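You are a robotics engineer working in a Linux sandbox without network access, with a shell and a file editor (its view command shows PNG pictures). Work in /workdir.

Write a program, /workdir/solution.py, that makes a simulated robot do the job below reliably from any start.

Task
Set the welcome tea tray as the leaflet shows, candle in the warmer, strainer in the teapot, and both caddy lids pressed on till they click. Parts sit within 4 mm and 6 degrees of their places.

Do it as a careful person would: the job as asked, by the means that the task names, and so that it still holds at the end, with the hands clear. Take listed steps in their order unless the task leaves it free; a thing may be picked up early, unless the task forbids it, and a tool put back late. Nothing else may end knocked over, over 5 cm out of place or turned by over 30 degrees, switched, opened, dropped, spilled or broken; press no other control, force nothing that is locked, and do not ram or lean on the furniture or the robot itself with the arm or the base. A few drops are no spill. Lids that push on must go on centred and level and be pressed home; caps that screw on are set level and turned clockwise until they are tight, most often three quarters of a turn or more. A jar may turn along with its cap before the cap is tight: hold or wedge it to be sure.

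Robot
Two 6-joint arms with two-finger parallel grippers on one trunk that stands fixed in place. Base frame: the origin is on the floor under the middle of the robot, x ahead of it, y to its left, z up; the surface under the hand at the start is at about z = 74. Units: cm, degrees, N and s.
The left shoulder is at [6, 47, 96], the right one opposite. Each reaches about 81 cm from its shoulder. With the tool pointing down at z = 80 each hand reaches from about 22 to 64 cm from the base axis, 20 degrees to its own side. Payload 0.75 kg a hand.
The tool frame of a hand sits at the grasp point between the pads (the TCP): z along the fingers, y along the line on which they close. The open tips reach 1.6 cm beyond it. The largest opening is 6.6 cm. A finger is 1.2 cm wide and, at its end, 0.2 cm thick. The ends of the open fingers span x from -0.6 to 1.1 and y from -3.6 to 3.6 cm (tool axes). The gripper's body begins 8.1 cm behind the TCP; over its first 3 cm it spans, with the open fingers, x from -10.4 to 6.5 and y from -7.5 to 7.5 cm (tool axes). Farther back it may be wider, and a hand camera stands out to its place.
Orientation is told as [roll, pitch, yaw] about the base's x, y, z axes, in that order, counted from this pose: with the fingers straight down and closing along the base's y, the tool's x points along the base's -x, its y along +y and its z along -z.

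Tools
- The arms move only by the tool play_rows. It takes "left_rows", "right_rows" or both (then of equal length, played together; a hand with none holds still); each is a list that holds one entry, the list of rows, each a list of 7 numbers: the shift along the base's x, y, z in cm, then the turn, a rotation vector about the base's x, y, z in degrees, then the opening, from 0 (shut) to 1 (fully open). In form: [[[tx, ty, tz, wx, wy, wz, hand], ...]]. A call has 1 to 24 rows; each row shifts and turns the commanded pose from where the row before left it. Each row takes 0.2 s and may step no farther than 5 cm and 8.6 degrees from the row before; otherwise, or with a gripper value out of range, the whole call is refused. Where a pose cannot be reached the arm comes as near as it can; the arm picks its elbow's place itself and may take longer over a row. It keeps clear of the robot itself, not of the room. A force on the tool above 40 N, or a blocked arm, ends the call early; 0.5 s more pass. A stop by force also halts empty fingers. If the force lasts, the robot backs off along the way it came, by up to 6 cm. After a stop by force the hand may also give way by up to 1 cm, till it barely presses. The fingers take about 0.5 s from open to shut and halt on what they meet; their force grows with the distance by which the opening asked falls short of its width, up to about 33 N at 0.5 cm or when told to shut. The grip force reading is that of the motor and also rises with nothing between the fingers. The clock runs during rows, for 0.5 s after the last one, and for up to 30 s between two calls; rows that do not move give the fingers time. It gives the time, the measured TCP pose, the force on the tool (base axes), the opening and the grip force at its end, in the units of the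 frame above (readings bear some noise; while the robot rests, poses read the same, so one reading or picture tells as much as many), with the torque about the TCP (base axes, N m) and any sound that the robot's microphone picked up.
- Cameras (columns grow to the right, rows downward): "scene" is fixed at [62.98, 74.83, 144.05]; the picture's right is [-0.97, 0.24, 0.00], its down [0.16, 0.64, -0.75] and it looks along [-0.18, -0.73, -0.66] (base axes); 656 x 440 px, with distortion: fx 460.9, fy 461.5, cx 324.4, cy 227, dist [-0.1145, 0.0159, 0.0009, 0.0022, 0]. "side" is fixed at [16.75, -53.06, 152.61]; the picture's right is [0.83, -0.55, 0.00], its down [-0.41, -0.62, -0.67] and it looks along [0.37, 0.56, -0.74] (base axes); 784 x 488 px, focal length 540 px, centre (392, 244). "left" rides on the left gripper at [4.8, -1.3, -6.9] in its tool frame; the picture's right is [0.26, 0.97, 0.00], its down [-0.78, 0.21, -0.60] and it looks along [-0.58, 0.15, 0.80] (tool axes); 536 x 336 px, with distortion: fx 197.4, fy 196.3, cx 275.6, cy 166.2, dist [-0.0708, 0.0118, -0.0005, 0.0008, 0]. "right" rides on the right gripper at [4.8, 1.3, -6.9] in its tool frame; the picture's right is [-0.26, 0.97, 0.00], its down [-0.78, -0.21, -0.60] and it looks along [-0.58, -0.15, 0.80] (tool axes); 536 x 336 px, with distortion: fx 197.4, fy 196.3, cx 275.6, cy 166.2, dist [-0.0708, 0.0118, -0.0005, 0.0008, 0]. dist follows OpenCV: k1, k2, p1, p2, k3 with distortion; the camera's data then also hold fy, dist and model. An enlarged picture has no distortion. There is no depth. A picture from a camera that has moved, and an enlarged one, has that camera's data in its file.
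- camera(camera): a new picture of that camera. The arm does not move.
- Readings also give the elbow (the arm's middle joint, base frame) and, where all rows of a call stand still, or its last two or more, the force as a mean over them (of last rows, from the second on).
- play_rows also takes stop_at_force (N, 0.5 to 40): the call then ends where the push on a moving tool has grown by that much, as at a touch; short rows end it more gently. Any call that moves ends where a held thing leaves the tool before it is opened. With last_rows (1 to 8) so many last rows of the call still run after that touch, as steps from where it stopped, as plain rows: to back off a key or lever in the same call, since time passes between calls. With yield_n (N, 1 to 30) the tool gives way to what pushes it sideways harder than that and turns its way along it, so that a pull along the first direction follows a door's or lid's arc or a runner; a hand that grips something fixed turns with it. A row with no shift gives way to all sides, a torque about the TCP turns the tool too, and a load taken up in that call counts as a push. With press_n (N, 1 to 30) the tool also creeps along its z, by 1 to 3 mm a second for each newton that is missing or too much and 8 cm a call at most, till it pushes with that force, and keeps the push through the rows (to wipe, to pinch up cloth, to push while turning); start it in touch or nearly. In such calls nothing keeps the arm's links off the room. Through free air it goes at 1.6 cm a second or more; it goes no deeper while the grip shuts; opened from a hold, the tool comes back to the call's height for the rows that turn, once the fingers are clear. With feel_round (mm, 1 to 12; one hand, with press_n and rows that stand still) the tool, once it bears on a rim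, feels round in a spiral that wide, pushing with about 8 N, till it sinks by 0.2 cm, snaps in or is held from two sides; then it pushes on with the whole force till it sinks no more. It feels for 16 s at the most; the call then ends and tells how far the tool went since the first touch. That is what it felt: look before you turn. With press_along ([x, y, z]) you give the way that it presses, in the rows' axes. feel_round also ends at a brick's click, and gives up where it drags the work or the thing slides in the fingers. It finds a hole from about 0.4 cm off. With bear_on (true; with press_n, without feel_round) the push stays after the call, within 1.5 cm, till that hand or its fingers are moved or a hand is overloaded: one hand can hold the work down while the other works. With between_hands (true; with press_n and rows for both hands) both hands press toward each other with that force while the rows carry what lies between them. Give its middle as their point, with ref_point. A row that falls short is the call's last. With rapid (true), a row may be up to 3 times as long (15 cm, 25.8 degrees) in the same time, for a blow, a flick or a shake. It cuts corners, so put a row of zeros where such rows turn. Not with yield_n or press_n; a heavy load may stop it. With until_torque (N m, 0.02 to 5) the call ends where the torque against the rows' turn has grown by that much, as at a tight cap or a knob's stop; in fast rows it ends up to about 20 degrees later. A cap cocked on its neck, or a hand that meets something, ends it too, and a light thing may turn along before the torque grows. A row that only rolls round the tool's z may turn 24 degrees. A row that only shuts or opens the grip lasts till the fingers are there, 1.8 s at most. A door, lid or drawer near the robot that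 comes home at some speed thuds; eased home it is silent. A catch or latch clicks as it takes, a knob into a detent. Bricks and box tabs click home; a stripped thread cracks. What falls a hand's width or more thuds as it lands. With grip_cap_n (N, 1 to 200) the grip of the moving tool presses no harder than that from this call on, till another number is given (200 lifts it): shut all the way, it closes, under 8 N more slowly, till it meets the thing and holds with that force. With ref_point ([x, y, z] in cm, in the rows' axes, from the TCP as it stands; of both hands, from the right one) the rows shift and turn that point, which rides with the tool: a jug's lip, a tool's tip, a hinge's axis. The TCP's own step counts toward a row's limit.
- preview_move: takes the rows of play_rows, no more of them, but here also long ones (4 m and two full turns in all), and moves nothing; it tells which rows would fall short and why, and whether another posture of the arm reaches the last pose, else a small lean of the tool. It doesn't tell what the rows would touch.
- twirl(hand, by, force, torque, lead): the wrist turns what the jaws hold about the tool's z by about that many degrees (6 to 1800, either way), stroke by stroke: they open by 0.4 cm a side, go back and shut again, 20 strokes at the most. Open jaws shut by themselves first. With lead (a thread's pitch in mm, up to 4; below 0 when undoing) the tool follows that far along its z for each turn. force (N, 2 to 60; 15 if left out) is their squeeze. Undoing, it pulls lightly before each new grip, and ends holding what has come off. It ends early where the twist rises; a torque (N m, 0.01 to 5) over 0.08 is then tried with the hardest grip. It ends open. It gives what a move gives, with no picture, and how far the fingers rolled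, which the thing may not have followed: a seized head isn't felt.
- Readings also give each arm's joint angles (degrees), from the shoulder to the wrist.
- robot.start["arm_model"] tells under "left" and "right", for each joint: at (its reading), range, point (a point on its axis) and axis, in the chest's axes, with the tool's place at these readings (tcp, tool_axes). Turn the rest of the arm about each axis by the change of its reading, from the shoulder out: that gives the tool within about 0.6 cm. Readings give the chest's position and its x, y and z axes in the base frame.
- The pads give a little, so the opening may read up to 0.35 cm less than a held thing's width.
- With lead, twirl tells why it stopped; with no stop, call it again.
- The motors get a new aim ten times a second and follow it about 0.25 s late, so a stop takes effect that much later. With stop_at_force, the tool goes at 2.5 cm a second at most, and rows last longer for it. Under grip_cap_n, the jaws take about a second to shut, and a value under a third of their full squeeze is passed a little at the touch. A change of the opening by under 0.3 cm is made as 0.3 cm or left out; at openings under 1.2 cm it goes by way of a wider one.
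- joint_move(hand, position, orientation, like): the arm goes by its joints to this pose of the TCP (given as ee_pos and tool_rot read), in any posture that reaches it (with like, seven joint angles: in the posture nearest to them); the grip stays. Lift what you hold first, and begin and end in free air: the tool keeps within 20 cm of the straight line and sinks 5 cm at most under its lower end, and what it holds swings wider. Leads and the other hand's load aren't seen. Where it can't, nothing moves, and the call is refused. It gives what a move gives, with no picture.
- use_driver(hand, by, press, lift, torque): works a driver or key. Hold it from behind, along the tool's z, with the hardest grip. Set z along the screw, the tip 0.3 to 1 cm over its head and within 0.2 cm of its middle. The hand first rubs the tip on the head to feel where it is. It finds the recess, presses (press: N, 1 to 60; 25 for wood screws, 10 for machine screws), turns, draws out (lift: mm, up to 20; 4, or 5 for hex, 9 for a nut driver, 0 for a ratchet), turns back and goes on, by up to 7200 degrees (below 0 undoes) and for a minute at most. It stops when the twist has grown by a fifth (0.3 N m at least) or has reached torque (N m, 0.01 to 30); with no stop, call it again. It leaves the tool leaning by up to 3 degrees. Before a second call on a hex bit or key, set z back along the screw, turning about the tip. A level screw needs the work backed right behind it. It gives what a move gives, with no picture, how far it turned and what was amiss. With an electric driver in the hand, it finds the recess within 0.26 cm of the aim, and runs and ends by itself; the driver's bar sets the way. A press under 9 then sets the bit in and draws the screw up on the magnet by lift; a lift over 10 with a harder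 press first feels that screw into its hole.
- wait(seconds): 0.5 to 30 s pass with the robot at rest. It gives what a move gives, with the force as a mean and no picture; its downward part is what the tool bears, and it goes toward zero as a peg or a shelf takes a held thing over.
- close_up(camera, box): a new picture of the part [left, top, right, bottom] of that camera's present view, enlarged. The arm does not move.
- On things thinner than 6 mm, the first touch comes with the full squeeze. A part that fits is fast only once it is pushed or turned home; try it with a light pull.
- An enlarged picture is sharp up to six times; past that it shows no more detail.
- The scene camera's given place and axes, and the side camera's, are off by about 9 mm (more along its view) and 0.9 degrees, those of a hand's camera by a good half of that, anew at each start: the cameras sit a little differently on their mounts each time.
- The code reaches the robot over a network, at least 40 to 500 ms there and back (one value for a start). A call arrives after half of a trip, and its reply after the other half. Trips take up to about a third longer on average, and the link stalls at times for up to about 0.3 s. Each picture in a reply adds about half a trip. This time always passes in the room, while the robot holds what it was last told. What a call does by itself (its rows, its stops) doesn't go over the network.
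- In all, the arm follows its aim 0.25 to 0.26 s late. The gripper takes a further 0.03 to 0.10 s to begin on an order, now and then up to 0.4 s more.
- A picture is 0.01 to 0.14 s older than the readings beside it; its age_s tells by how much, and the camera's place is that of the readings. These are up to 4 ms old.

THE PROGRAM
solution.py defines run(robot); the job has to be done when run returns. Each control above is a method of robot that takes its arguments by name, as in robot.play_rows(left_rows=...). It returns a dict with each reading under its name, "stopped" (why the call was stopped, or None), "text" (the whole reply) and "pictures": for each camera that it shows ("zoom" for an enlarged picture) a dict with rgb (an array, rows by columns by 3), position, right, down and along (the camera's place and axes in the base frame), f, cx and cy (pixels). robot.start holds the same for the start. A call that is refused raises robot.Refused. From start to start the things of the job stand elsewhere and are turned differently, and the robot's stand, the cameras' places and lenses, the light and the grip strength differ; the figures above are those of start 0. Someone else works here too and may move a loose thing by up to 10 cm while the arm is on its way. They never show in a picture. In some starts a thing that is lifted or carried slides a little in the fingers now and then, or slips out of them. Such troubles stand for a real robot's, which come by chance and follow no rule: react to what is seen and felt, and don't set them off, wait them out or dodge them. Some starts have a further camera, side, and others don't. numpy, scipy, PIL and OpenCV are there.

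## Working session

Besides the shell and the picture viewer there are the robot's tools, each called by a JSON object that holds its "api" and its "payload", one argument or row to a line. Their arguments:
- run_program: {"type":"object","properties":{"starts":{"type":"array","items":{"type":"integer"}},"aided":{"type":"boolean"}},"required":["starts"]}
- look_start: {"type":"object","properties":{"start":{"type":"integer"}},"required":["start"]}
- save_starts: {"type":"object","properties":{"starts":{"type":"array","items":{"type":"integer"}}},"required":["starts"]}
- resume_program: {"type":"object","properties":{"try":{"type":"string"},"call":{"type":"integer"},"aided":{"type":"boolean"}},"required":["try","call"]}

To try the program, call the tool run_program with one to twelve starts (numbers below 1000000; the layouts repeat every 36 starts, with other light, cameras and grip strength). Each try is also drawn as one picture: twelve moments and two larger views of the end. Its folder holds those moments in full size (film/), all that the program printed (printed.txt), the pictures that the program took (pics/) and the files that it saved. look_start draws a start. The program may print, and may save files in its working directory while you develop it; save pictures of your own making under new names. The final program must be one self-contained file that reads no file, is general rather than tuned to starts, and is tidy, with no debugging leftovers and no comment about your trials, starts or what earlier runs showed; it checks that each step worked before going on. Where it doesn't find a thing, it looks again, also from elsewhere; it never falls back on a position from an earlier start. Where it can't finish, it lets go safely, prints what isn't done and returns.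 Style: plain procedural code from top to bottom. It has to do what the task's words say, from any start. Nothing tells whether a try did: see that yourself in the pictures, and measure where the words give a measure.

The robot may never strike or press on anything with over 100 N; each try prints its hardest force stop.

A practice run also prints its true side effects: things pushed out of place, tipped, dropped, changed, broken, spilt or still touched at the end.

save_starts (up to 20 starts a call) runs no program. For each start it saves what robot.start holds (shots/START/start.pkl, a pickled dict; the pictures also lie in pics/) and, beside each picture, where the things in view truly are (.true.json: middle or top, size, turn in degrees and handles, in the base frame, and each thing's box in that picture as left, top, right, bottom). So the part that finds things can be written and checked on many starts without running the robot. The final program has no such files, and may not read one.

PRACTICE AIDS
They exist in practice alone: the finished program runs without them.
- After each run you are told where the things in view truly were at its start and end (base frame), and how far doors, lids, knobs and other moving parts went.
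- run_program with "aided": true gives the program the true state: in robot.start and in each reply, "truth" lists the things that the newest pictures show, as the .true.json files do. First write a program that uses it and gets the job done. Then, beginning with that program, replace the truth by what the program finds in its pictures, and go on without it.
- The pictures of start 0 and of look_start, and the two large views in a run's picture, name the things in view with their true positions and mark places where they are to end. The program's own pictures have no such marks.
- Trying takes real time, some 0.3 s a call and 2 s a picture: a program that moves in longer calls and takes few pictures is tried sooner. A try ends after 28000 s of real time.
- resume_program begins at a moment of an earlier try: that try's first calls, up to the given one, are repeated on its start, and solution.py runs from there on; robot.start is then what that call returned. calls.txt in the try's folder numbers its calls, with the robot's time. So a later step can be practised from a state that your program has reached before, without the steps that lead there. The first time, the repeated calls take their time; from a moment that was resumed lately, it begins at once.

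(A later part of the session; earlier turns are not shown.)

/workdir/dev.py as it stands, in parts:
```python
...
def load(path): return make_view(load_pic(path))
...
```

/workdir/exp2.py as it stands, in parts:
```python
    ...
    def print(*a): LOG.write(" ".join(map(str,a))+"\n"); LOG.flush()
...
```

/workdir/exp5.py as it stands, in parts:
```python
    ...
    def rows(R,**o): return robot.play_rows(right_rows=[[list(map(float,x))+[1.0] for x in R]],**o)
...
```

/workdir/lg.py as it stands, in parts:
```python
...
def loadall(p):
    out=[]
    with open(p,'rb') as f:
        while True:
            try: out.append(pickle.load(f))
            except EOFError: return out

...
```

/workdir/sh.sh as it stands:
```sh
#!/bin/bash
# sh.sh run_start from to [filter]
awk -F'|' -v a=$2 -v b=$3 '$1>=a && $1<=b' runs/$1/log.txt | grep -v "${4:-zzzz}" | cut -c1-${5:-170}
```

```bash
cd /workdir; cat src/c_edges.py; cat dev.py lg.py
```

```text
# ------------------------------------------------------------------ pictures and edges
# A thing is a dict with "name", "kind" and "pose". A view is a picture with the pose of its camera.

FAR = 500.0


def make_view(picture):
    axes = np.array([picture["right"], picture["down"], picture["along"]], float).T
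    rgb = np.ascontiguousarray(picture["rgb"], np.uint8)
    read = pose(Rotation.from_matrix(axes).as_matrix(), picture["position"])
    return {"rgb": rgb, "read": read, "pose": read.copy(), "f": picture["f"],
            "scale": np.array([picture["f"], picture.get("fy") or picture["f"]]),
            "centre": np.array([picture["cx"], picture["cy"]]),
            "dist": np.zeros(5) if picture.get("dist") is None else np.array(picture["dist"], float),
            "log": cv2.GaussianBlur(np.log(rgb.astype(np.float32) + 25), (0, 0), 0.7),
            "fingers": np.full(rgb.shape[:2], FAR, np.float32)}


def to_pixels(view, local):
    """Pixels of points given in the camera's frame; far outside the picture where they are not in front."""
    depth = np.maximum(local[..., 2], 0.1)
    x, y = local[..., 0] / depth, local[..., 1] / depth
    k1, k2, p1, p2, k3 = view["dist"]
    r2 = np.minimum(x * x + y * y, 4.0)
    k = np.maximum(1 + r2 * (k1 + r2 * (k2 + r2 * k3)), 0.7)
    bent = np.stack([x * k + 2 * p1 * x * y + p2 * (r2 + 2 * x * x), y * k + p1 * (r2 + 2 * y * y) + 2 * p2 * x * y], -1)
    return bent * view["scale"] + view["centre"] - 0.5


def project(view, points):
    return to_pixels(view, apply(inverse(view["pose"]), points))


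def in_picture(view, pixels, border=0):
    height, width = view["rgb"].shape[:2]
    return ((pixels[..., 0] >= border) & (pixels[..., 0] <= width - 1 - border)
            & (pixels[..., 1] >= border) & (pixels[..., 1] <= height - 1 - border))


def lookup(image, pixels):
    """Image values at an array of pixels."""
    flat = pixels.reshape(-1, 2).astype(np.float32)
    padded = np.zeros((len(flat) // 1024 + 1, 1024, 2), np.float32)
    padded.reshape(-1, 2)[:len(flat)] = flat
    values = cv2.remap(image, padded, None, cv2.INTER_LINEAR, borderMode=cv2.BORDER_REPLICATE)
    return values.reshape(padded.size // 2, -1)[:len(flat)].reshape(pixels.shape[:-1] + image.shape[2:])


def draw_fingers(view, mount, width):
    """Notes for each pixel of a hand's view how far away the finger is that shows there."""
    sections = apply(inverse(mount), finger_sections(np.linspace(1.6, -7.2, 23), width))
    for piece in np.concatenate([sections[:, :-1], sections[:, 1:]], 2).swapaxes(0, 1).reshape(-1, 8, 3):
        if piece[:, 2].min() > 0.5:
            hull = cv2.convexHull(np.rint(to_pixels(view, piece)).astype(np.int32))
            cv2.fillConvexPoly(view["fingers"], hull, float(np.linalg.norm(piece, axis=1).mean() - 0.3))
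    view["fingers"] = cv2.erode(view["fingers"], np.ones((7, 7), np.uint8))


def in_sight(view, points, pixels):
    """Which points lie in the picture and are not behind the fingers."""
    return in_picture(view, pixels, 1) & (lookup(view["fingers"], pixels)
                                          > np.linalg.norm(points - view["pose"][:3, 3], axis=-1))


def hidden(points, eye, things):
    """Which of the points lie behind one of the things, seen from the eye."""
    ways, lengths = unit(eye - points), np.linalg.norm(eye - points, axis=1)
    blocked = np.zeros(len(points), bool)
    for thing in things:
        radius, height = extent(thing["kind"])
        back = inverse(thing["pose"])
        P, W = apply(back, points), ways @ back[:3, :3].T
        middle = np.array([0, 0, height / 2])
        nearest = np.einsum("ij,ij->i", middle - P, W)
        half = radius ** 2 + height ** 2 / 4 - ((P + nearest[:, None] * W - middle) ** 2).sum(1)
        half = np.sqrt(np.maximum(half, 0))
        t, end = np.maximum(nearest - half, 0.12), np.minimum(nearest + half, lengths)
        live = np.flatnonzero((t < end) & ~blocked)
        for _ in range(40):
            if not len(live):
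                break
            gap = distance(thing["kind"], P[live] + t[live, None] * W[live])
            blocked[live[gap < -0.06]] = True
            t[live] += np.maximum(gap, 0.12)
            live = live[(gap >= -0.06) & (t[live] < end[live])]
    return blocked


def outline(view, thing, things, spacing=4.0):
    """The thing's edges that this view can see: points, and normals square to edge and line of sight."""
    eye, kind = view["pose"][:3, 3], thing["kind"]
    local_eye = apply(inverse(thing["pose"]), eye)
    step = spacing * max(np.linalg.norm(local_eye) - 2, 6) / view["f"]
    parts = (finger_edges(step) if kind == "fingers" else tray_edges(local_eye, step) if kind == "tray"
             else round_edges(kind, local_eye, step))
    points = apply(thing["pose"], np.vstack([p for p, _ in parts]))
    normals = np.cross(np.vstack([t for _, t in parts]) @ thing["pose"][:3, :3].T, unit(points - eye))
    keep = in_sight(view, points, project(view, points)) & (np.linalg.norm(normals, axis=1) > 0.25)
    points, normals = points[keep], unit(normals[keep])
    if kind != "fingers" and len(points):
        keep = ~hidden(points, eye, [thing] + [other for other in things if other is not thing])
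        points, normals = points[keep], normals[keep]
    return points, normals


def find_edges(view, points, normals, reach):
    """Searches across each edge point. Gives the best few offsets in pixels, their weights and a pixel's size."""
    depth = np.linalg.norm(points - view["pose"][:3, 3], axis=1, keepdims=True)
    pixels = project(view, points)
    across = project(view, points + normals * depth / view["f"]) - pixels
    size = depth[:, 0] / np.linalg.norm(across, axis=1) / view["f"]
    across = unit(across)
    offsets = np.arange(-reach - 1.5, reach + 1.6, 0.5)
    line = pixels[:, None] + offsets[None, :, None] * across[:, None]
    side = across[:, None, ::-1] * (-1, 1)
    values = lookup(view["log"], line) + lookup(view["log"], line + side) + lookup(view["log"], line - side)
    slope = np.linalg.norm(values[:, 2:] - values[:, :-2], axis=2) / 3
    before, here, after = slope[:, :-2], slope[:, 1:-1], slope[:, 2:]
    strength = np.where((here > before) & (here >= after) & in_sight(view, points[:, None], line[:, 2:-2]), here, 0)
    where = offsets[2:-2] + 0.25 * (before - after) / np.minimum(before - 2 * here + after, -1e-9)
    best = np.argsort(-strength, axis=1)[:, :4]
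    strength, where = np.take_along_axis(strength, best, 1), np.take_along_axis(where, best, 1)
    weight = strength ** 2 / (strength ** 2 + 0.04 ** 2)
    return where * (weight > 0), weight, size


def fit_edges(view, shown, things, loose, expected, doubt, reaches=(4, 2)):
    """Moves the loose items (things, or the view itself) till the edges of the shown things fit the picture.

    expected and doubt are the items' poses and their joint covariance as known before. Gives the covariance
    afterwards and, by name, the share of each shown thing's edge points that were found and their number.
    """
    slots = {id(item): slice(6 * k, 6 * k + 6) for k, item in enumerate(loose)}
    prior, found = np.linalg.inv(doubt), {}
    for reach in reaches:
        blocks = []
        for thing in shown:
            points, normals = outline(view, thing, things)
            if len(points) < 6:
                continue
            where, weight, size = find_edges(view, points, normals, reach)
            J = np.zeros((len(points), len(prior)))
            for item, sign in ((view, -1), (thing, 1)):
                if id(item) in slots:
                    lever = np.radians(np.cross(points - item["pose"][:3, 3], normals))
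                    J[:, slots[id(item)]] = sign * np.c_[normals, lever] / size[:, None]
            trust = np.full(len(points), min(1, 60 / len(points)) ** 0.5 / 4)
            blocks.append((J, where, weight, trust, thing["name"]))
        if not blocks:
            break
        J, where, weight, trust = (np.concatenate([block[k] for block in blocks]) for k in range(4))
        start = np.concatenate([difference(item["pose"], before) for item, before in zip(loose, expected)])
        step, finest = np.zeros(len(prior)), max(reach / 6, 0.5)
        for sigma in np.r_[np.geomspace(reach / 2, finest, 6), finest, finest]:
            miss = where - (J @ step)[:, None]
            share = weight ** 2 * np.exp(-0.5 * (miss / sigma) ** 2)
            share *= (trust / (share.sum(1) + 0.12) / sigma ** 2)[:, None]
            A = (J * share.sum(1, keepdims=True)).T @ J + prior
            step += np.linalg.solve(A, J.T @ (share * miss).sum(1) - prior @ (start + step))
        doubt = np.linalg.inv(A)
        for item in loose:
            item["pose"] = nudged(item["pose"], step[slots[id(item)]])
        found = {name: (float(((abs(where - (J @ step)[:, None]) < 1.0) * weight).max(1).mean()), len(J))
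                 for J, where, weight, _, name in blocks}
    return doubt, found


def edge_distances(view):
    """For eight edge directions, how far each pixel is from an edge that runs that way."""
    if "edges" not in view:
        smooth = cv2.GaussianBlur(view["log"], (0, 0), 0.6)
        gx, gy = cv2.Sobel(smooth, -1, 1, 0) / 8, cv2.Sobel(smooth, -1, 0, 1) / 8
        xx, yy, xy = (gx * gx).sum(2), (gy * gy).sum(2), (gx * gy).sum(2)
        angle, size = 0.5 * np.arctan2(2 * xy, xx - yy), np.sqrt(xx + yy)
        gx, gy = (np.clip(size * w * 20000, -32000, 32000).astype(np.int16) for w in (np.cos(angle), np.sin(angle)))
        edge = cv2.Canny(gx, gy, 400, 900, L2gradient=True) > 0
        maps = [cv2.distanceTransform((~(edge & (abs(np.sin(angle - k * np.pi / 8)) < 0.36))).astype(np.uint8),
                                      cv2.DIST_L2, 3) for k in range(8)]
        view["edges"] = np.minimum(np.array(maps), 60).astype(np.float16)
    return view["edges"]


def match_scores(view, local, directions, sigma):
    """How well sets of edge points (set, point, xyz in the camera's frame) lie on edges of the picture."""
    pixels = to_pixels(view, local)
    inside = in_picture(view, pixels)
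    index = np.where(inside[..., None], pixels + 0.5, 0).astype(int)
    gap = edge_distances(view)[directions, index[..., 1], index[..., 0]].astype(np.float32)
    inside &= view["fingers"][index[..., 1], index[..., 0]] > np.linalg.norm(local, axis=-1)
    return np.where(inside, 1 / (1 + (gap / sigma) ** 2), 0.3)


def edge_directions(view, points, normals):
    eye = view["pose"][:3, 3]
    way = project(view, points + 0.01 * np.cross(normals, unit(points - eye))) - project(view, points)
    return np.rint(np.arctan2(way[:, 0], -way[:, 1]) * 8 / np.pi).astype(int) % 8


def search(view, item, shown, things, doubt, tries=800):
    """Coarse search for the pose of the view or of one thing, as far afield as the covariance says."""
    edges = [outline(view, thing, things, 7.0) for thing in shown]
    points, normals = np.vstack([p for p, _ in edges]), np.vstack([n for _, n in edges])
    if len(points) < 12:
        return 0.0
    random = np.random.default_rng(0)
    pick = random.permutation(len(points))[:160]
    points, directions = points[pick], edge_directions(view, points[pick], normals[pick])
    root = np.linalg.cholesky(doubt)
    origin, back = item["pose"][:3, 3], inverse(view["pose"])
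    draws = random.standard_normal((2 * tries, 6)) * 1.2
    draws[0] = 0
    for sigma, width in ((4.0, 0.45), (3.0, 0.25), (2.2, 0.14), (1.6, 0.08), (1.3, 0.04), (1.2, 0)):
        steps = draws @ root.T
        turns = Rotation.from_rotvec(steps[:, 3:], degrees=True).as_matrix()
        if item is view:
            moved = (points - origin - steps[:, None, :3]) @ turns + origin
        else:
            moved = (points - origin) @ turns.transpose(0, 2, 1) + origin + steps[:, None, :3]
        scores = match_scores(view, apply(back, moved), directions, sigma).mean(1)
        order = np.argsort(0.003 * (draws ** 2).sum(1) - scores)
        best = draws[order[:30]]
        draws = np.vstack([best, best[random.integers(30, size=tries) * random.integers(31, size=tries) // 30]
                           + random.standard_normal((tries, 6)) * width * random.uniform(0.3, 1.5, (tries, 1))])
    item["pose"] = nudged(item["pose"], steps[order[0]])
    return float(scores[order[0]])
import glob,json,pickle,time,os,sys
for _f in sorted(glob.glob('/workdir/src/[a-y]_*.py')): exec(compile(open(_f).read(),_f,'exec'))
from mont import mont
from PIL import Image
np.set_printoptions(precision=2,suppress=True,linewidth=220)
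KIND={'welcome tea tray':'tray','teapot warmer':'warmer','warmer candle':'candle','steel warmer ring':'ring','green teapot':'teapot','tea strainer':'strainer','teapot lid':'lid','white tea cup':'cup','milk portion':'milk','green tea caddy':'caddy','red tea caddy':'caddy','caddy lid':'cap'}
def load_pic(path):
    d=json.load(open(path[:-4]+'.json')); d['rgb']=cv2.imread(path)[:,:,::-1].copy(); return d
def load(path): return make_view(load_pic(path))
def from_truth(L):
    out=[]
    for t in L:
        if t['name'] not in KIND: continue
        k=KIND[t['name']]; x,y,z=t['centre']; T=upright(x,y,t['foot_top_z'][0],t['yaw'])
        if k=='teapot': T[:3,3]-=T[:3,0]*0.5
        nm=t['name'].split()[0] if k=='caddy' else k
        if k in('cup','milk','cap'): nm+=' %d'%(1+sum(o['kind']==k for o in out))
        out.append(dict(kind=k,name=nm,pose=T))
    return out
def truth(s):
    from lay import things
    return from_truth(things(s%36))
def draw(view,things,zoom=2,crop=None,dots=True):
    im=cv2.resize(view['rgb'],None,fx=zoom,fy=zoom,interpolation=cv2.INTER_CUBIC)
    for t in things:
        P,N=outline(view,t,things,5 if dots else 4)
        if not len(P): continue
        for u in (project(view,P)+.5)*zoom-.5: cv2.circle(im,(int(u[0]*16),int(u[1]*16)),12,(255,0,255),-1,cv2.LINE_AA,4)
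    if crop is not None: im=im[int(crop[1]*zoom):int(crop[3]*zoom),int(crop[0]*zoom):int(crop[2]*zoom)]
    return Image.fromarray(im)
ON=[.1,.1,.02,.05,.05,.01]

LOG=[]
def note(*a): LOG.append('['+' '.join(map(str,a)).strip()+']')
def snapshot(v): pass
import pickle,sys,numpy as np
def loadall(p):
    out=[]
    with open(p,'rb') as f:
        while True:
            try: out.append(pickle.load(f))
            except EOFError: return out

def restore(run,call,D):
    """Loads the state of the look at this call into the namespace D; gives the view."""
    import glob,copy
    S=loadall(f'/workdir/runs/{run}/snaps.pkl')
    s=[v for v in S if v['call']==call][-1]
    w=[v for v in S if v['world'] and v['call']>=call][0]
    D['ARMS'].clear(); D['ARMS'].update(copy.deepcopy(s['arms'])); D['THINGS'].clear(); D['THINGS'].update(copy.deepcopy(s['things']))
    D['WORLD'].clear(); D['WORLD'].update(copy.deepcopy(w['world']))
    for t in D['THINGS'].values():
        for k,v in dict(lost=False,seat=None,clicked=False,askew=False).items(): t.setdefault(k,v)
    f=picture(run,call)
    v=D['load'](f); v.update(hand=s['hand'],tool=s['tool']); D['prepare'](v); v['pose']=s['pose']; v['found']=s['found']; v['truth']=s['truth']; v['file']=f
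    return v


def picture(run,call):
    import glob,os
    calls=[int(l.split()[0]) for l in open(f'/workdir/runs/{run}/calls.txt') if l.split()[-1]=='camera']
    F=sorted(glob.glob(f'/workdir/runs/{run}/pics/*.png'),key=lambda f:int(os.path.basename(f).split('_')[0]))
    return [f for f in F if not os.path.basename(f).startswith('000')][calls.index(call)]
```

```bash
cd /workdir; ./sh.sh 014_start72 120 215 zzzz 200
```

```text
122|   lower from [ 0.25 -0.12  1.45] to -0.15 left [ 0.02 -0.01  0.43]
123|   lower from [ 0.25 -0.12  1.45] to -0.45 left [ 0.42 -0.28  0.49]
124|   in hand 0.80 [-0.07  0.11 -0.05 -3.04 -3.49 -0.27]
124|   down? [ 0.44 -0.39  0.62] highest 0.93 lean 4.4
129|   lower from [ 0.05 -0.03  1.43] to -0.15 left [ 0.22 -0.22  0.71]
130|   in hand 0.73 [-0.03 -0.01  0.02  0.39 -1.34  0.01]
130|   down? [ 0.30 -0.34  0.72] highest 0.83 lean 1.6
136|   lower from [ 0.23 -0.18  1.88] to -0.15 left [ 0.16 -0.13  0.66]
137|   in hand 0.72 [ 0.03 -0.03 -0.07  0.15  0.37  0.05]
137|   down? [ 0.06 -0.00  0.75] highest 0.83 lean 1.2
138|  set down ring ring [57.67 15.35 78.26]
140|   in hand 0.74 [-0.04 -0.01  0.15  1.55 -0.02  0.17]
142|   in hand 0.75 [ 0.00 -0.00  0.01  0.05  0.10  0.02]
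143|   lower from [0.05 0.03 1.67] to -0.15 left [ 0.28 -0.15  0.63]
144|   in hand 0.77 [-0.02  0.02 -0.05 -0.94 -0.68 -0.02]
144|   down? [ 0.28 -0.35  0.72] highest 0.81 lean 1.2
148|   lower from [ 0.02 -0.00  1.09] to -0.15 left [ 0.13 -0.13  0.60]
149|   in hand 0.77 [ 0.02  0.06  0.01 -0.95  0.15 -0.32]
149|   down? [ 0.28 -0.13  0.61] highest 0.69 lean 1.2
152|   lower from [-0.07  0.02  1.13] to -0.15 left [ 0.16 -0.12  0.21]
153|   lower from [-0.07  0.02  1.13] to -0.45 left [ 0.15 -0.13  0.07]
154|   in hand 0.77 [ 0.00 -0.06 -0.06  0.59 -0.18  0.22]
154|   down? [-0.02 -0.01  0.16] highest 0.24 lean 1.1
155|   sprang [ 0.00 -0.05  0.10] True
157|   let go level 0.78 [ 0.03 -0.03  0.08] askew 0.80 [ 0.03 -0.03  0.11] lean 0.3 turn 0.0
157|   seat ring lost False
157|teapot -> teapot left cost 3.9 tilt 24 spot False
159|   locate 0.76 [-0.00  0.00  0.01 -0.02  0.00 -0.55]
162|   locate 0.77 [ 0.00 -0.00  0.00 -0.03 -0.00 -0.45]
163|   grip miss [0.14 0.05 0.07] width 5.95
164|  set down teapot teapot [57.75 15.35 79.15]
165|      >> stopped in row 16 (left hand): the force on the tool passed its limit at 40 N (the readings are from after the stop); the commanded pose is now the measured one ['stops so far: 1, the har
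165|TROUBLE the left arm was stopped in row 16 (left hand): the force on the tool passed its limit at 40 N (the readings are from after the stop); the commanded pose is now the measured one
166|      >> None ['stops so far: 1, the hardest at 40 N']
167|      >> stopped in row 5 (left hand): the force on the tool passed its limit at 40 N (the readings are from after the stop); the commanded pose is now the measured one ['stops so far: 2, the hard
167|TROUBLE the left arm was stopped in row 5 (left hand): the force on the tool passed its limit at 40 N (the readings are from after the stop); the commanded pose is now the measured one
168|      >> None ['stops so far: 2, the hardest at 40 N']
169|      >> stopped in row 7 (left hand): the force on the tool passed its limit at 40 N (the readings are from after the stop); the commanded pose is now the measured one ['stops so far: 3, the hard
169|TROUBLE the left arm was stopped in row 7 (left hand): the force on the tool passed its limit at 40 N (the readings are from after the stop); the commanded pose is now the measured one
170|      >> None ['stops so far: 3, the hardest at 40 N']
170|  set down teapot None [57.00 34.00 74.00]
171|      >> None ['stops so far: 3, the hardest at 40 N']
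172|      >> None ['stops so far: 3, the hardest at 40 N']
173|      >> stopped in row 1 (left hand): the force on the tool passed its limit at 40 N (the readings are from after the stop); the commanded pose is now the measured one ['stops so far: 4, the hard
173|TROUBLE the left arm was stopped in row 1 (left hand): the force on the tool passed its limit at 40 N (the readings are from after the stop); the commanded pose is now the measured one
174|      >> None ['stops so far: 4, the hardest at 40 N']
174|  set down teapot None [57.00 34.00 74.00]
175|      >> stopped in row 5 (left hand): the force on the tool passed its limit at 40 N (the readings are from after the stop); the commanded pose is now the measured one ['stops so far: 5, the hard
175|TROUBLE the left arm was stopped in row 5 (left hand): the force on the tool passed its limit at 40 N (the readings are from after the stop); the commanded pose is now the measured one
176|      >> None ['stops so far: 5, the hardest at 40 N']
176|  set down teapot None [57.00 34.00 74.00]
177|      >> stopped in row 4 (left hand): the force on the tool passed its limit at 40 N (the readings are from after the stop); the commanded pose is now the measured one ['stops so far: 6, the hard
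177|TROUBLE the left arm was stopped in row 4 (left hand): the force on the tool passed its limit at 40 N (the readings are from after the stop); the commanded pose is now the measured one
178|      >> None ['stops so far: 6, the hardest at 40 N']
178|  set down teapot None [57.00 34.00 74.00]
179|      >> stopped in row 4 (left hand): the force on the tool passed its limit at 40 N (the readings are from after the stop); the commanded pose is now the measured one ['stops so far: 7, the hard
179|TROUBLE the left arm was stopped in row 4 (left hand): the force on the tool passed its limit at 40 N (the readings are from after the stop); the commanded pose is now the measured one
180|      >> None ['stops so far: 7, the hardest at 40 N']
180|  set down teapot None [57.00 34.00 74.00]
181|      >> stopped in row 5 (left hand): the force on the tool passed its limit at 40 N (the readings are from after the stop); the commanded pose is now the measured one ['stops so far: 8, the hard
181|TROUBLE the left arm was stopped in row 5 (left hand): the force on the tool passed its limit at 40 N (the readings are from after the stop); the commanded pose is now the measured one
182|      >> None ['stops so far: 8, the hardest at 40 N']
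182|  set down teapot None [57.00 34.00 74.00]
183|      >> stopped in row 5 (left hand): the force on the tool passed its limit at 40 N (the readings are from after the stop); the commanded pose is now the measured one ['stops so far: 9, the hard
183|TROUBLE the left arm was stopped in row 5 (left hand): the force on the tool passed its limit at 40 N (the readings are from after the stop); the commanded pose is now the measured one
184|      >> None ['stops so far: 9, the hardest at 40 N']
184|  set down teapot None [57.00 34.00 74.00]
185|      >> stopped in row 5 (left hand): the force on the tool passed its limit at 40 N (the readings are from after the stop); the commanded pose is now the measured one ['stops so far: 10, the har
185|TROUBLE the left arm was stopped in row 5 (left hand): the force on the tool passed its limit at 40 N (the readings are from after the stop); the commanded pose is now the measured one
186|      >> None ['stops so far: 10, the hardest at 40 N']
186|  set down teapot None [57.00 34.00 74.00]
187|      >> stopped in row 4 (left hand): the force on the tool passed its limit at 40 N (the readings are from after the stop); the commanded pose is now the measured one ['stops so far: 11, the har
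187|TROUBLE the left arm was stopped in row 4 (left hand): the force on the tool passed its limit at 40 N (the readings are from after the stop); the commanded pose is now the measured one
188|      >> None ['stops so far: 11, the hardest at 40 N']
188|  set down teapot None [57.00 34.00 74.00]
189|      >> stopped in row 5 (left hand): the force on the tool passed its limit at 40 N (the readings are from after the stop); the commanded pose is now the measured one ['stops so far: 12, the har
189|TROUBLE the left arm was stopped in row 5 (left hand): the force on the tool passed its limit at 40 N (the readings are from after the stop); the commanded pose is now the measured one
190|      >> None ['stops so far: 12, the hardest at 40 N']
190|  set down teapot None [57.00 34.00 74.00]
191|      >> stopped in row 4 (left hand): the force on the tool passed its limit at 40 N (the readings are from after the stop); the commanded pose is now the measured one ['stops so far: 13, the har
191|TROUBLE the left arm was stopped in row 4 (left hand): the force on the tool passed its limit at 40 N (the readings are from after the stop); the commanded pose is now the measured one
192|      >> None ['stops so far: 13, the hardest at 40 N']
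192|  set down teapot None [57.00 34.00 74.00]
193|      >> stopped in row 6 (left hand): the force on the tool passed its limit at 40 N (the readings are from after the stop); the commanded pose is now the measured one ['stops so far: 14, the har
193|TROUBLE the left arm was stopped in row 6 (left hand): the force on the tool passed its limit at 40 N (the readings are from after the stop); the commanded pose is now the measured one
194|      >> None ['stops so far: 14, the hardest at 40 N']
194|  set down teapot None [57.00 34.00 74.00]
195|      >> None ['stops so far: 14, the hardest at 40 N']
196|      >> None ['stops so far: 14, the hardest at 40 N']
197|      >> None ['stops so far: 14, the hardest at 40 N']
198|   in hand 0.75 [-0.45 -0.01  0.23  0.31 -4.89 -0.05]
199|      >> None ['stops so far: 14, the hardest at 40 N']
200|      >> None ['stops so far: 14, the hardest at 40 N']
201|      >> None ['stops so far: 14, the hardest at 40 N']
201|   lower from [-0.03  0.18  0.39] to -0.15 left [0.14 0.06 0.08]
202|   in hand 0.74 [-0.01  0.00  0.01 -0.05 -0.08 -0.15]
202|   down? [ 0.23 -0.38  0.08] highest 0.09 lean 0.2
203|      >> None ['stops so far: 14, the hardest at 40 N']
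203|   sprang [-0.16 -0.09  0.00] True
204|      >> None ['stops so far: 14, the hardest at 40 N']
205|   let go level 0.76 [ 0.03 -0.04  0.05] askew 0.76 [ 0.02 -0.04  0.07] lean 0.1 turn 0.0
205|   seat None lost False
205|teapot -> teapot left cost 1.9 tilt 12 spot False
206|      >> None ['stops so far: 14, the hardest at 40 N']
207|   locate 0.72 [ 0.00  0.00  0.00 -0.01 -0.01  0.01]
208|      >> None ['stops so far: 14, the hardest at 40 N']
209|      >> None ['stops so far: 14, the hardest at 40 N']
210|   locate 0.75 [ 0.00  0.00  0.00 -0.02 -0.01  0.20]
211|      >> None ['stops so far: 14, the hardest at 40 N']
211|   grip miss [ 0.08 -0.03  0.03] width 5.92
212|      >> None ['stops so far: 14, the hardest at 40 N']
212|  set down teapot teapot [57.72 15.37 79.14]
213|      >> None ['stops so far: 14, the hardest at 40 N']
214|   in hand 0.75 [-0.00 -0.00  0.07  0.20 -0.47 -0.55]
215|      >> None ['stops so far: 14, the hardest at 40 N']
```

```bash
cd /workdir; export OMP_NUM_THREADS=1 OPENBLAS_NUM_THREADS=1; cat > /tmp/a.py <<'E'
import sys; sys.path.insert(0,'/workdir')
from lg import *
np.set_printoptions(precision=2,suppress=True,linewidth=220)
M=loadall('/workdir/runs/014_start72/moves.pkl')
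for m in M:
    if 158<=m['call']<=212:
        r=m['r']; rows=m['k'].get('left_rows')
        print(m['call'],m['name'],len(rows[0]) if rows else '',np.array(r['left_ee_pos']),np.array(r['left_tool_rot']),'F',np.array(r['left_contact_force']),'q',np.delete(r['left_joint angles'],2),'aim',m['aims']['left'],r['left_width'], 'STOP' if r['stopped'] else '')
E
python3 /tmp/a.py
```

```text
158 play_rows 12 [64.73 32.03 86.02] [  2.2 -25.  -85.6] F [-2.8 -0.5  2. ] q [  6.6  54.9  43.3  24.8  75.7 -83.4] aim [  6.56  54.37  42.65  25.07  75.94 -83.61] 6.57 
160 play_rows 5 [64.57 31.85 84.13] [  1.7 -25.  -85.5] F [1.8 0.1 3. ] q [  6.8  56.   44.7  25.1  73.8 -84.3] aim [  7.14  55.6   44.19  25.32  73.93 -84.6 ] 6.57 
161 play_rows 5 [64.63 31.81 82.92] [  1.1 -24.9 -85.6] F [-15.4   2.6   0.9] q [  6.8  58.   43.2  25.1  74.1 -84.6] aim [  7.17  57.12  42.59  25.32  73.93 -84.6 ] 6.57 
163 play_rows 2 [64.64 31.76 82.95] [  1.1 -24.9 -85.7] F [-12.5   2.9   1.6] q [  6.8  58.1  43.   25.2  74.2 -84.6] aim [  7.17  57.12  42.59  25.32  73.93 -84.6 ] 5.95 
164 play_rows 6 [64.28 31.83 84.01] [  0.  -24.4 -85.5] F [ 6.4  0.1 -6.5] q [  6.9  57.4  42.1  24.6  76.7 -83.6] aim [  7.17  54.71  40.66  24.8   77.02 -83.18] 5.95 
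165 play_rows 18 [61.44 24.46 93.74] [ -4.3  -7.3 -36.5] F [-0.8  0.1 -4.9] q [ 20.1  57.2  20.7   6.2  96.3 -15.7] aim [22.03 54.42 18.8   3.33 94.91 -6.86] 5.95 STOP
166 wait  [61.48 24.61 93.77] [ -4.3  -7.3 -36.3] F [ 1.8 -0.5 -4.9] q [ 19.9  57.2  20.7   6.3  96.3 -15.8] aim [ 20.26  55.48  19.86   6.41  96.39 -15.62] 5.95 
167 play_rows 7 [60.53 24.81 94.23] [ -5.4  -5.2 -36.4] F [13.2 -5.2 -2. ] q [ 19.9  56.6  20.8   6.7  99.  -15.6] aim [ 20.26  51.06  19.61   6.76 100.91 -14.98] 5.95 STOP
168 wait  [60.58 24.79 94.16] [ -5.4  -5.4 -36.4] F [15.4 -6.1 -2.1] q [ 19.9  56.6  21.1   6.7  98.7 -15.6] aim [ 20.08  54.89  19.99   6.93  99.14 -15.48] 5.95 
169 play_rows 7 [58.68 25.49 97.19] [ -6.1  -2.7 -36.5] F [-6.6  2.1 -2.8] q [ 19.9  53.7  20.8   6.8 104.7 -15. ] aim [ 20.08  50.84  18.35   7.26 103.71 -14.71] 5.95 STOP
170 wait  [58.67 25.53 96.32] [ -6.1  -2.5 -36.3] F [18.5 -6.9  0. ] q [ 19.9  51.9  25.9   6.7 101.5 -15.2] aim [ 20.08  51.91  19.95   7.03 104.82 -14.91] 5.95 
171 play_rows 8 [57.85 25.78 99.03] [ -6.1  -3.  -36.6] F [10.4 -4.5 -3.1] q [ 19.9  49.5  25.2   6.9 104.2 -15.2] aim [ 20.09  49.89  17.79   7.31 108.16 -14.14] 5.95 
172 joint_move  [ 57.84  25.79 101.16] [ -5.6  -4.5 -36.5] F [-9.6  3.9 -5.9] q [ 19.9  50.2  19.5   6.9 107.4 -14.6] aim [ 20.09  49.89  17.79   7.31 108.16 -14.14] 5.95 
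173 play_rows 15 [57.38 25.97 98.47] [ -6.8  -0.1 -36.3] F [13.4 -5.5 -1. ] q [ 19.9  52.4  20.7   6.9 108.6 -14.3] aim [14.46 27.63 95.44  1.98 28.92  1.7 ] 5.95 STOP
174 wait  [57.43 25.98 99.1 ] [ -6.5  -0.9 -36.4] F [-0.1  0.1 -3.8] q [ 19.9  51.9  20.4   6.9 108.6 -14.4] aim [ 19.91  51.25  20.1    6.91 108.55 -14.29] 5.95 
175 play_rows 7 [56.63 26.23 98.93] [ -7.3   1.5 -36.3] F [14.9 -4.8 -2.2] q [ 19.9  51.8  21.1   7.  110.6 -14.1] aim [ 19.91  47.37  18.49   7.23 112.23 -13.72] 5.95 STOP
176 wait  [56.7  26.21 99.07] [ -7.2   1.1 -36.3] F [16.1 -5.4 -0.6] q [ 19.9  51.3  21.6   7.  110.  -14.1] aim [ 19.91  50.61  20.47   7.01 110.52 -14.07] 5.95 
177 play_rows 6 [56.02 26.46 98.79] [ -8.    3.7 -36.4] F [ 6.7 -2.4 -4.5] q [ 19.9  52.2  20.6   7.2 112.8 -13.8] aim [ 19.91  47.29  18.75   7.41 114.12 -13.34] 5.95 STOP
178 wait  [56.2  26.39 99.29] [ -7.6   2.5 -36.3] F [13.8 -5.  -0.7] q [ 19.9  51.8  20.3   7.1 112.4 -13.8] aim [ 19.88  51.07  20.01   7.19 112.74 -13.79] 5.95 
179 play_rows 7 [55.72 26.58 98.6 ] [ -8.1   4.6 -36.5] F [14.6 -4.6 -0.5] q [ 19.9  51.9  21.7   7.1 113.1 -14. ] aim [ 19.89  47.4   18.15   7.51 116.11 -13.06] 5.95 STOP
180 wait  [55.76 26.52 98.48] [ -8.3   4.4 -36.5] F [16.9 -5.6  0.7] q [ 19.9  51.7  22.4   7.2 112.5 -14. ] aim [ 19.91  50.74  21.08   7.07 113.01 -13.95] 5.95 
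181 play_rows 7 [55.7  26.52 98.61] [ -8.4   4.8 -36.1] F [ 6.3 -2.6 -4.2] q [ 19.9  52.7  20.2   7.4 114.  -13.3] aim [ 19.91  48.24  18.32   7.69 117.13 -13.1 ] 5.95 STOP
182 wait  [55.78 26.48 98.73] [ -8.3   4.4 -36.1] F [11.5 -4.7 -1.2] q [ 19.9  52.6  20.1   7.4 113.7 -13.3] aim [ 19.89  51.52  19.58   7.39 113.92 -13.28] 5.95 
183 play_rows 6 [55.31 26.65 99.47] [ -8.5   5.  -35.8] F [ 8.1 -3.4 -0.8] q [ 19.9  51.5  20.7   7.5 114.8 -12.9] aim [ 19.89  47.64  18.99   7.78 116.97 -12.61] 5.95 STOP
184 wait  [55.38 26.6  99.  ] [ -8.5   5.2 -35.8] F [14.9 -5.2 -0.4] q [ 19.9  51.9  21.    7.4 114.4 -12.9] aim [ 19.88  50.38  20.09   7.49 114.7  -12.87] 5.95 
185 play_rows 6 [ 55.27  26.61 100.13] [ -8.3   4.4 -35. ] F [-13.1   4.3 -10.2] q [ 19.9  50.8  20.7   7.6 114.7 -12. ] aim [ 19.88  47.73  18.33   7.86 118.37 -12.09] 5.95 STOP
186 wait  [55.37 26.57 99.7 ] [ -8.4   4.5 -35.1] F [15.3 -6.  -0.3] q [ 19.9  51.3  20.7   7.5 114.4 -12.2] aim [ 19.9   49.67  20.1    7.59 114.62 -11.99] 5.95 
187 play_rows 6 [55.24 26.63 99.47] [ -8.5   5.2 -34.9] F [13.7 -4.2 -0.9] q [ 19.9  51.4  20.9   7.5 114.7 -11.9] aim [ 19.91  47.1   18.08   8.   118.41 -11.36] 5.95 STOP
188 wait  [55.32 26.59 99.38] [ -8.4   5.1 -34.8] F [16.1 -6.2  0.6] q [ 19.9  51.3  21.4   7.5 114.2 -11.9] aim [ 19.91  50.27  20.32   7.53 114.66 -11.89] 5.95 
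189 play_rows 6 [ 55.2   26.55 101.08] [ -8.2   3.3 -34.3] F [12.4 -4.1 -0.1] q [ 19.9  49.9  20.6   7.8 114.7 -11.2] aim [ 19.92  47.4   18.2    7.97 118.49 -11.03] 5.95 STOP
190 wait  [ 55.29  26.52 100.88] [ -8.2   3.3 -34.3] F [14.6 -6.   0.1] q [ 19.9  50.1  20.6   7.8 114.4 -11.3] aim [ 19.91  48.73  19.96   7.82 114.59 -11.2 ] 5.95 
191 play_rows 6 [ 55.14  26.45 100.93] [ -8.6   3.6 -34.2] F [ 4.9 -1.6 -2.6] q [ 19.9  50.2  20.3   8.2 115.  -10.9] aim [ 19.91  45.62  18.44   8.26 118.19 -10.48] 5.95 STOP
192 wait  [ 55.17  26.44 100.79] [ -8.6   3.7 -34.2] F [ 9.1 -4.2 -0.4] q [ 19.9  50.2  20.5   8.2 114.7 -10.9] aim [ 19.91  49.06  19.67   8.21 114.88 -10.9 ] 5.95 
193 play_rows 6 [ 54.81  26.44 103.76] [ -8.2   0.6 -33.7] F [ 3.6 -1.7 -1.5] q [ 19.9  47.4  19.8   8.6 115.1 -10.3] aim [ 19.91  45.69  18.56   8.66 118.41 -10.1 ] 5.95 STOP
194 wait  [ 54.82  26.42 103.81] [ -8.1   0.5 -33.7] F [ 8.5 -3.3  1.2] q [ 19.9  47.4  19.7   8.6 115.1 -10.3] aim [ 19.9   46.26  19.2    8.62 115.03 -10.28] 5.95 
195 play_rows 6 [ 54.08  26.61 107.13] [ -7.6  -2.6 -33.4] F [-22.5   8.4 -23.5] q [ 19.9  43.5  20.3   8.8 115.2  -9.9] aim [ 19.91  42.38  18.49   9.05 118.51  -9.47] 5.95 
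196 joint_move  [ 53.72  26.78 107.33] [ -7.7  -1.9 -33.5] F [-6.   1.9 -9.3] q [ 19.9  43.1  20.7   8.8 116.   -9.9] aim [ 19.91  42.38  18.49   9.05 118.51  -9.47] 5.95 
197 play_rows 15 [57.67 33.03 85.14] [ -2.8 -26.9 -10.7] F [0.1 0.  0.9] q [14.8 28.4 95.3  1.9 29.4  2. ] aim [14.46 27.63 95.44  1.98 28.92  1.7 ] 5.95 
199 play_rows 6 [57.81 33.   83.22] [ -2.  -21.8 -10.9] F [-8.7  3.  -1.6] q [14.9 32.4 90.8  0.9 35.   3. ] aim [15.17 31.6  89.67  0.78 34.85  3.2 ] 5.95 
200 play_rows 4 [58.02 32.98 83.49] [ -1.8 -22.1 -11. ] F [-2.3  0.3 -6.1] q [15.  32.4 90.3  0.5 35.2  3.3] aim [15.23 30.13 89.42  0.78 34.85  3.2 ] 5.95 
201 play_rows 6 [58.2  32.86 83.18] [ -1.8 -22.1 -11. ] F [-10.6   3.8   1.2] q [15.1 33.  89.8  0.5 35.1  3.2] aim [15.38 32.49 88.81  0.78 34.85  3.2 ] 5.95 
203 play_rows 2 [58.32 32.73 83.23] [ -1.8 -22.3 -11.1] F [-7.6  2.3  0.6] q [15.1 33.1 89.5  0.6 35.1  3.2] aim [15.38 32.49 88.81  0.78 34.85  3.2 ] 6.6 
204 play_rows 7 [58.21 32.79 86.35] [ -1.9 -22.3 -11.3] F [-0.1 -0.6 -5.1] q [15.1 29.9 88.4  0.7 39.3  2.9] aim [14.82 27.84 87.44  0.4  39.42  3.22] 6.6 
206 play_rows 12 [58.44 32.64 85.95] [  2.  -14.9 -61.5] F [ 1.5 -1.1  2.7] q [ 11.7  36.5  75.7  11.9  57.1 -55.2] aim [ 11.39  36.06  75.33  12.06  57.23 -55.06] 6.6 
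208 play_rows 5 [58.39 32.72 83.9 ] [  1.9 -14.5 -61.1] F [ 1.3 -0.9  2.5] q [ 11.7  38.2  76.7  11.9  54.7 -55.2] aim [ 11.91  37.68  76.53  12.15  54.88 -55.4 ] 6.6 
209 play_rows 4 [58.31 32.67 82.79] [  0.8 -13.8 -61. ] F [-10.4   2.2   0. ] q [ 11.7  39.9  75.9  12.   55.2 -55.3] aim [ 11.97  39.07  75.28  12.15  54.88 -55.4 ] 6.6 
211 play_rows 2 [58.35 32.62 82.84] [  0.9 -13.8 -61.1] F [-7.5  2.1  4. ] q [ 11.7  39.9  75.8  12.   55.2 -55.4] aim [ 11.97  39.07  75.28  12.15  54.88 -55.4 ] 5.92 
212 play_rows 6 [58.08 32.7  84.21] [  0.3 -13.1 -61. ] F [ 3.3 -0.3 -7.6] q [ 11.8  38.7  74.9  11.4  58.1 -54.6] aim [ 11.97  36.06  73.97  11.59  58.09 -54.44] 5.92 
```

```bash
cd /workdir; export OMP_NUM_THREADS=1 OPENBLAS_NUM_THREADS=1; ls shots | head -50 | tr '\n' ' '; cat > /tmp/a.py <<'E'
import sys,glob; sys.path.insert(0,'/workdir')
from lg import *
np.set_printoptions(precision=2,suppress=True,linewidth=220)
s=pickle.load(open(glob.glob('/workdir/shots/*/start.pkl')[0],'rb'))
for j in s['arm_model']['left']['joints'] if 'joints' in s['arm_model']['left'] else s['arm_model']['left']: print(j)
# force magnitude vs elbow
rows=[]
for run in sorted(glob.glob('/workdir/runs/014_*')):
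    M=loadall(run+'/moves.pkl')
    for m in M:
        r=m['r']
        for h in ('left','right'):
            if m['k'].get(h+'_rows') and h+'_ee_pos' in r:
                rows.append((r[h+'_joint angles'][3],m['aims'][h][2],np.linalg.norm(r[h+'_contact_force']),bool(r['stopped']),run[-3:],m['call']))
e=np.array([r[0] for r in rows]);F=np.array([r[2] for r in rows])
for a,b in zip([0,20,22,24,27,30,35,40,50,70],[20,22,24,27,30,35,40,50,70,180]):
    k=(e>=a)&(e<b); 
    if k.any(): print(a,b,k.sum(),np.percentile(F[k],[50,90,100]))
print([r for r in rows if r[0]<24 and r[4]!='t72'])
E
python3 /tmp/a.py
```

```text
0 1 10 11 12 13 14 15 16 17 18 19 2 20 21 22 23 24 25 26 27 28 29 3 30 31 32 33 34 35 4 5 6 7 8 9 at
range
point
axis
slides
tcp
tool_axes
0 20 7 [ 5.48  9.22 10.5 ]
20 22 23 [ 8.82 15.71 33.6 ]
22 24 9 [ 5.3  13.11 16.94]
24 27 6 [12.26 15.16 17.23]
27 30 24 [12.49 19.93 22.55]
30 35 105 [11.01 20.5  25.75]
35 40 336 [13.23 19.71 36.05]
40 50 836 [10.31 18.85 32.08]
50 70 840 [10.19 16.61 30.7 ]
70 180 1171 [ 6.48 10.7  16.81]
[(22.1, np.float64(23.76625403763359), np.float64(5.301886456724625), False, '102', 299), (23.9, np.float64(25.742037139810723), np.float64(7.816648898345121), False, '102', 328), (21.7, np.float64(23.104968323373388), np.float64(2.942787793912432), False, '102', 329), (18.8, np.float64(19.858609609723064), np.float64(5.4799635035281025), False, '102', 331), (23.1, np.float64(23.044366196409875), np.float64(3.2186953878862163), False, '102', 332), (20.8, np.float64(21.668605378544747), np.float64(8.46994687114388), False, '102', 333), (19.3, np.float64(21.99720160199076), np.float64(1.9899748742132397), False, '102', 335), (21.0, np.float64(21.159704817364382), np.float64(4.014971979976947), False, '102', 341), (19.0, np.float64(20.569789667253033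), np.float64(5.374011537017761), False, '102', 342), (23.3, np.float64(20.82839853102375), np.float64(8.080841540334768), False, '102', 343), (16.6, np.float64(18.933714715418645), np.float64(5.894064811316551), False, '102', 344), (21.1, np.float64(21.11360246902591), np.float64(11.01544370418187), False, '102', 345), (20.0, np.float64(21.88245196800331), np.float64(6.315853069855252), False, '102', 346), (20.5, np.float64(21.202109965245103), np.float64(5.878775382679627), False, '102', 348), (19.5, np.float64(19.863162337537883), np.float64(8.369587803470372), False, 't75', 135), (18.1, np.float64(19.008650998665523), np.float64(10.50047617967871), False, 't75', 154), (22.5, np.float64(26.53631847487791), np.float64(16.936351437071682), False, 't78', 165), (20.1, np.float64(20.00845220403887), np.float64(6.00416522091123), False, 't80', 135), (23.7, np.float64(22.13328145887781), np.float64(2.7622454633866265), False, 't86', 125), (23.7, np.float64(21.92659261607877), np.float64(3.7376463182061515), False, 't92', 143), (20.8, np.float64(20.144269776622302), np.float64(13.80217374184226), False, 't92', 145), (20.4, np.float64(19.734436049925378), np.float64(13.059096446538712), False, 't92', 147), (22.0, np.float64(21.28852334834915), np.float64(4.628174586162453), False, 't92', 148), (22.6, np.float64(20.166271697208423), np.float64(12.159358535712318), False, 't92', 152)]
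```

```bash
cd /workdir; ./sh.sh 014_start85 40 80 '>>' 170; echo ......; ./sh.sh 014_start85 205 260 '>>' 200;  echo; tail -4 runs/014_start85/log.txt | cut -c1-400
```

```text
41|   in hand 0.84 [-0.00 -0.01 -0.01  0.08  0.02  0.02]
45|   lower from [ 0.00 -0.02  1.24] to -0.15 left [ 0.22 -0.17  0.69]
46|   in hand 0.85 [-0.00  0.03 -0.07 -0.70 -0.11  0.03]
46|   down? [ 0.16 -0.09  0.80] highest 0.84 lean 0.6
52|   lower from [ 0.06 -0.09  1.36] to -0.15 left [ 0.10 -0.08  0.09]
53|   in hand 0.85 [-0.00 -0.02  0.05  0.55 -0.03 -0.03]
53|   down? [-0.02 -0.04  0.07] highest 0.16 lean 1.1
54|   sprang [-0.20  0.22 -0.19] True
57|   let go level 0.85 [ 0.03 -0.04 -0.08] askew 0.86 [ 0.05 -0.05 -0.10] lean 0.5 turn 0.0
57|   seat warmer lost False
57|candle -> candle left cost 3.7 tilt 12 spot False
59|   locate 0.64 [-0.00 -0.00  0.01 -0.01 -0.02 -0.00]
64|   locate 0.80 [-0.00 -0.00  0.00  0.01  0.01 -0.00]
65|   grip miss [-0.10  0.02  0.01] width 3.68
66|  set down candle candle [55.86 10.03 75.14]
68|   in hand 0.82 [ 0.14  0.03 -0.09 -0.21 -0.29 -0.04]
70|   in hand 0.82 [ 0.00 -0.00 -0.00  0.23  0.20 -0.04]
72|   lower from [-0.03 -0.05  0.81] to -0.15 left [ 0.07 -0.02  0.01]
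73|   in hand 0.74 [ 0.09 -0.02  0.08 -0.13  2.75  0.03]
73|   down? [-0.03  0.06 -0.03] highest 0.08 lean 3.7
74|   sprang [-0.01 -0.12  0.04] False
76|   let go level 0.60 [ 0.02  0.06 -0.08] askew 0.80 [-0.07  0.12 -0.03] lean 5.1 turn 0.0
76|   seat None lost False
76|green -> green right cost 3.1 tilt 30 spot False
79|   locate 0.69 [ 0.00 -0.00  0.01  0.05 -0.00 -0.00]
......
205|   sprang [0.13 0.08 0.21] True
207|   let go level 0.86 [ 0.00  0.04 -0.03] askew 0.85 [-0.00  0.04 -0.04] lean 0.3 turn 0.0
207|   seat cup 1 lost False
207|cup 2 -> cup 2 right cost 2.7 tilt 30 spot False
209|   locate 0.86 [-0.00 -0.00  0.00  0.01 -0.02  0.00]
212|   locate 0.60 [ 0.00 -0.00  0.00 -0.01  0.01  0.00]
216|   grip miss [0.10 0.04 0.20] width 5.68
217|  set down cup 2 cup 2 [46.03 -7.49 74.74]
218|TROUBLE the right arm was stopped in row 8 (right hand): the held thing left the tool; the commanded pose is now the measured one
220|find cup 2 right [ 64.11 -16.49  74.00]
224|   recognise level 0.21 [ 64.33 -16.15  74.00] False
224|   recognise askew 0.43 [ 65.15 -15.73  74.93] lean 44
224|   recognise level 0.15 [ 51.16 -24.03  74.00] False
224|   recognise askew 0.15 [ 51.25 -24.03  73.92] lean 1
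224|   recognise askew 0.18 [ 51.82 -18.89  75.45] lean 3
226|   recognise level 0.20 [ 64.27 -16.81  74.00] False
226|   recognise askew 0.42 [ 65.21 -15.75  74.95] lean 43
226|   recognise level 0.28 [ 74.95 -29.41  74.00] False
226|   recognise askew 0.41 [ 74.63 -29.59  73.59] lean 9
226|   recognise askew 0.42 [ 72.87 -29.96  74.97] lean 12
228|   recognise level 0.20 [ 64.36 -16.22  74.01] False
228|   recognise askew 0.37 [ 65.38 -15.14  74.76] lean 42
228|   recognise level 0.31 [ 75.13 -30.93  73.99] False
228|   recognise askew 0.48 [ 74.59 -30.39  73.59] lean 9
228|   recognise askew 0.41 [ 72.83 -29.97  74.77] lean 12
257|   recognise level 0.20 [ 64.38 -16.18  74.01] False
257|   recognise askew 0.30 [ 65.28 -16.16  74.68] lean 31
257|   recognise level 0.32 [ 75.28 -30.64  74.03] False
257|   recognise askew 0.42 [ 74.38 -29.80  73.80] lean 11
257|   recognise askew 0.32 [ 72.91 -29.88  75.57] lean 13

348|inspect {'tray': (0.76, 141), 'candle': (0.89, 21), 'cup 1': (0.95, 71), 'cap 1': (0.79, 67), 'cap 2': (0.74, 47), 'teapot': (0.77, 57), 'strainer': (0.77, 51), 'warmer': (0.87, 108), 'lid': (0.91, 66), 'milk 1': (0.98, 10), 'red': (0.65, 11), 'green': (0.85, 18)}
351|inspect {'tray': (0.81, 124), 'candle': (0.86, 25), 'ring': (0.85, 144), 'cup 1': (0.9, 53), 'cap 1': (0.85, 53), 'cap 2': (0.85, 44), 'strainer': (0.68, 75), 'warmer': (0.92, 124), 'lid': (0.98, 12), 'milk 1': (0.98, 26), 'milk 2': (0.94, 21), 'red': (0.87, 9), 'green': (0.71, 15)}
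352|END ['candle in its place', 'ring in its place', 'teapot in its place', 'strainer in its place', 'lid in its place', 'cup 2 in its place']
352|real 1663 cpu 49
```

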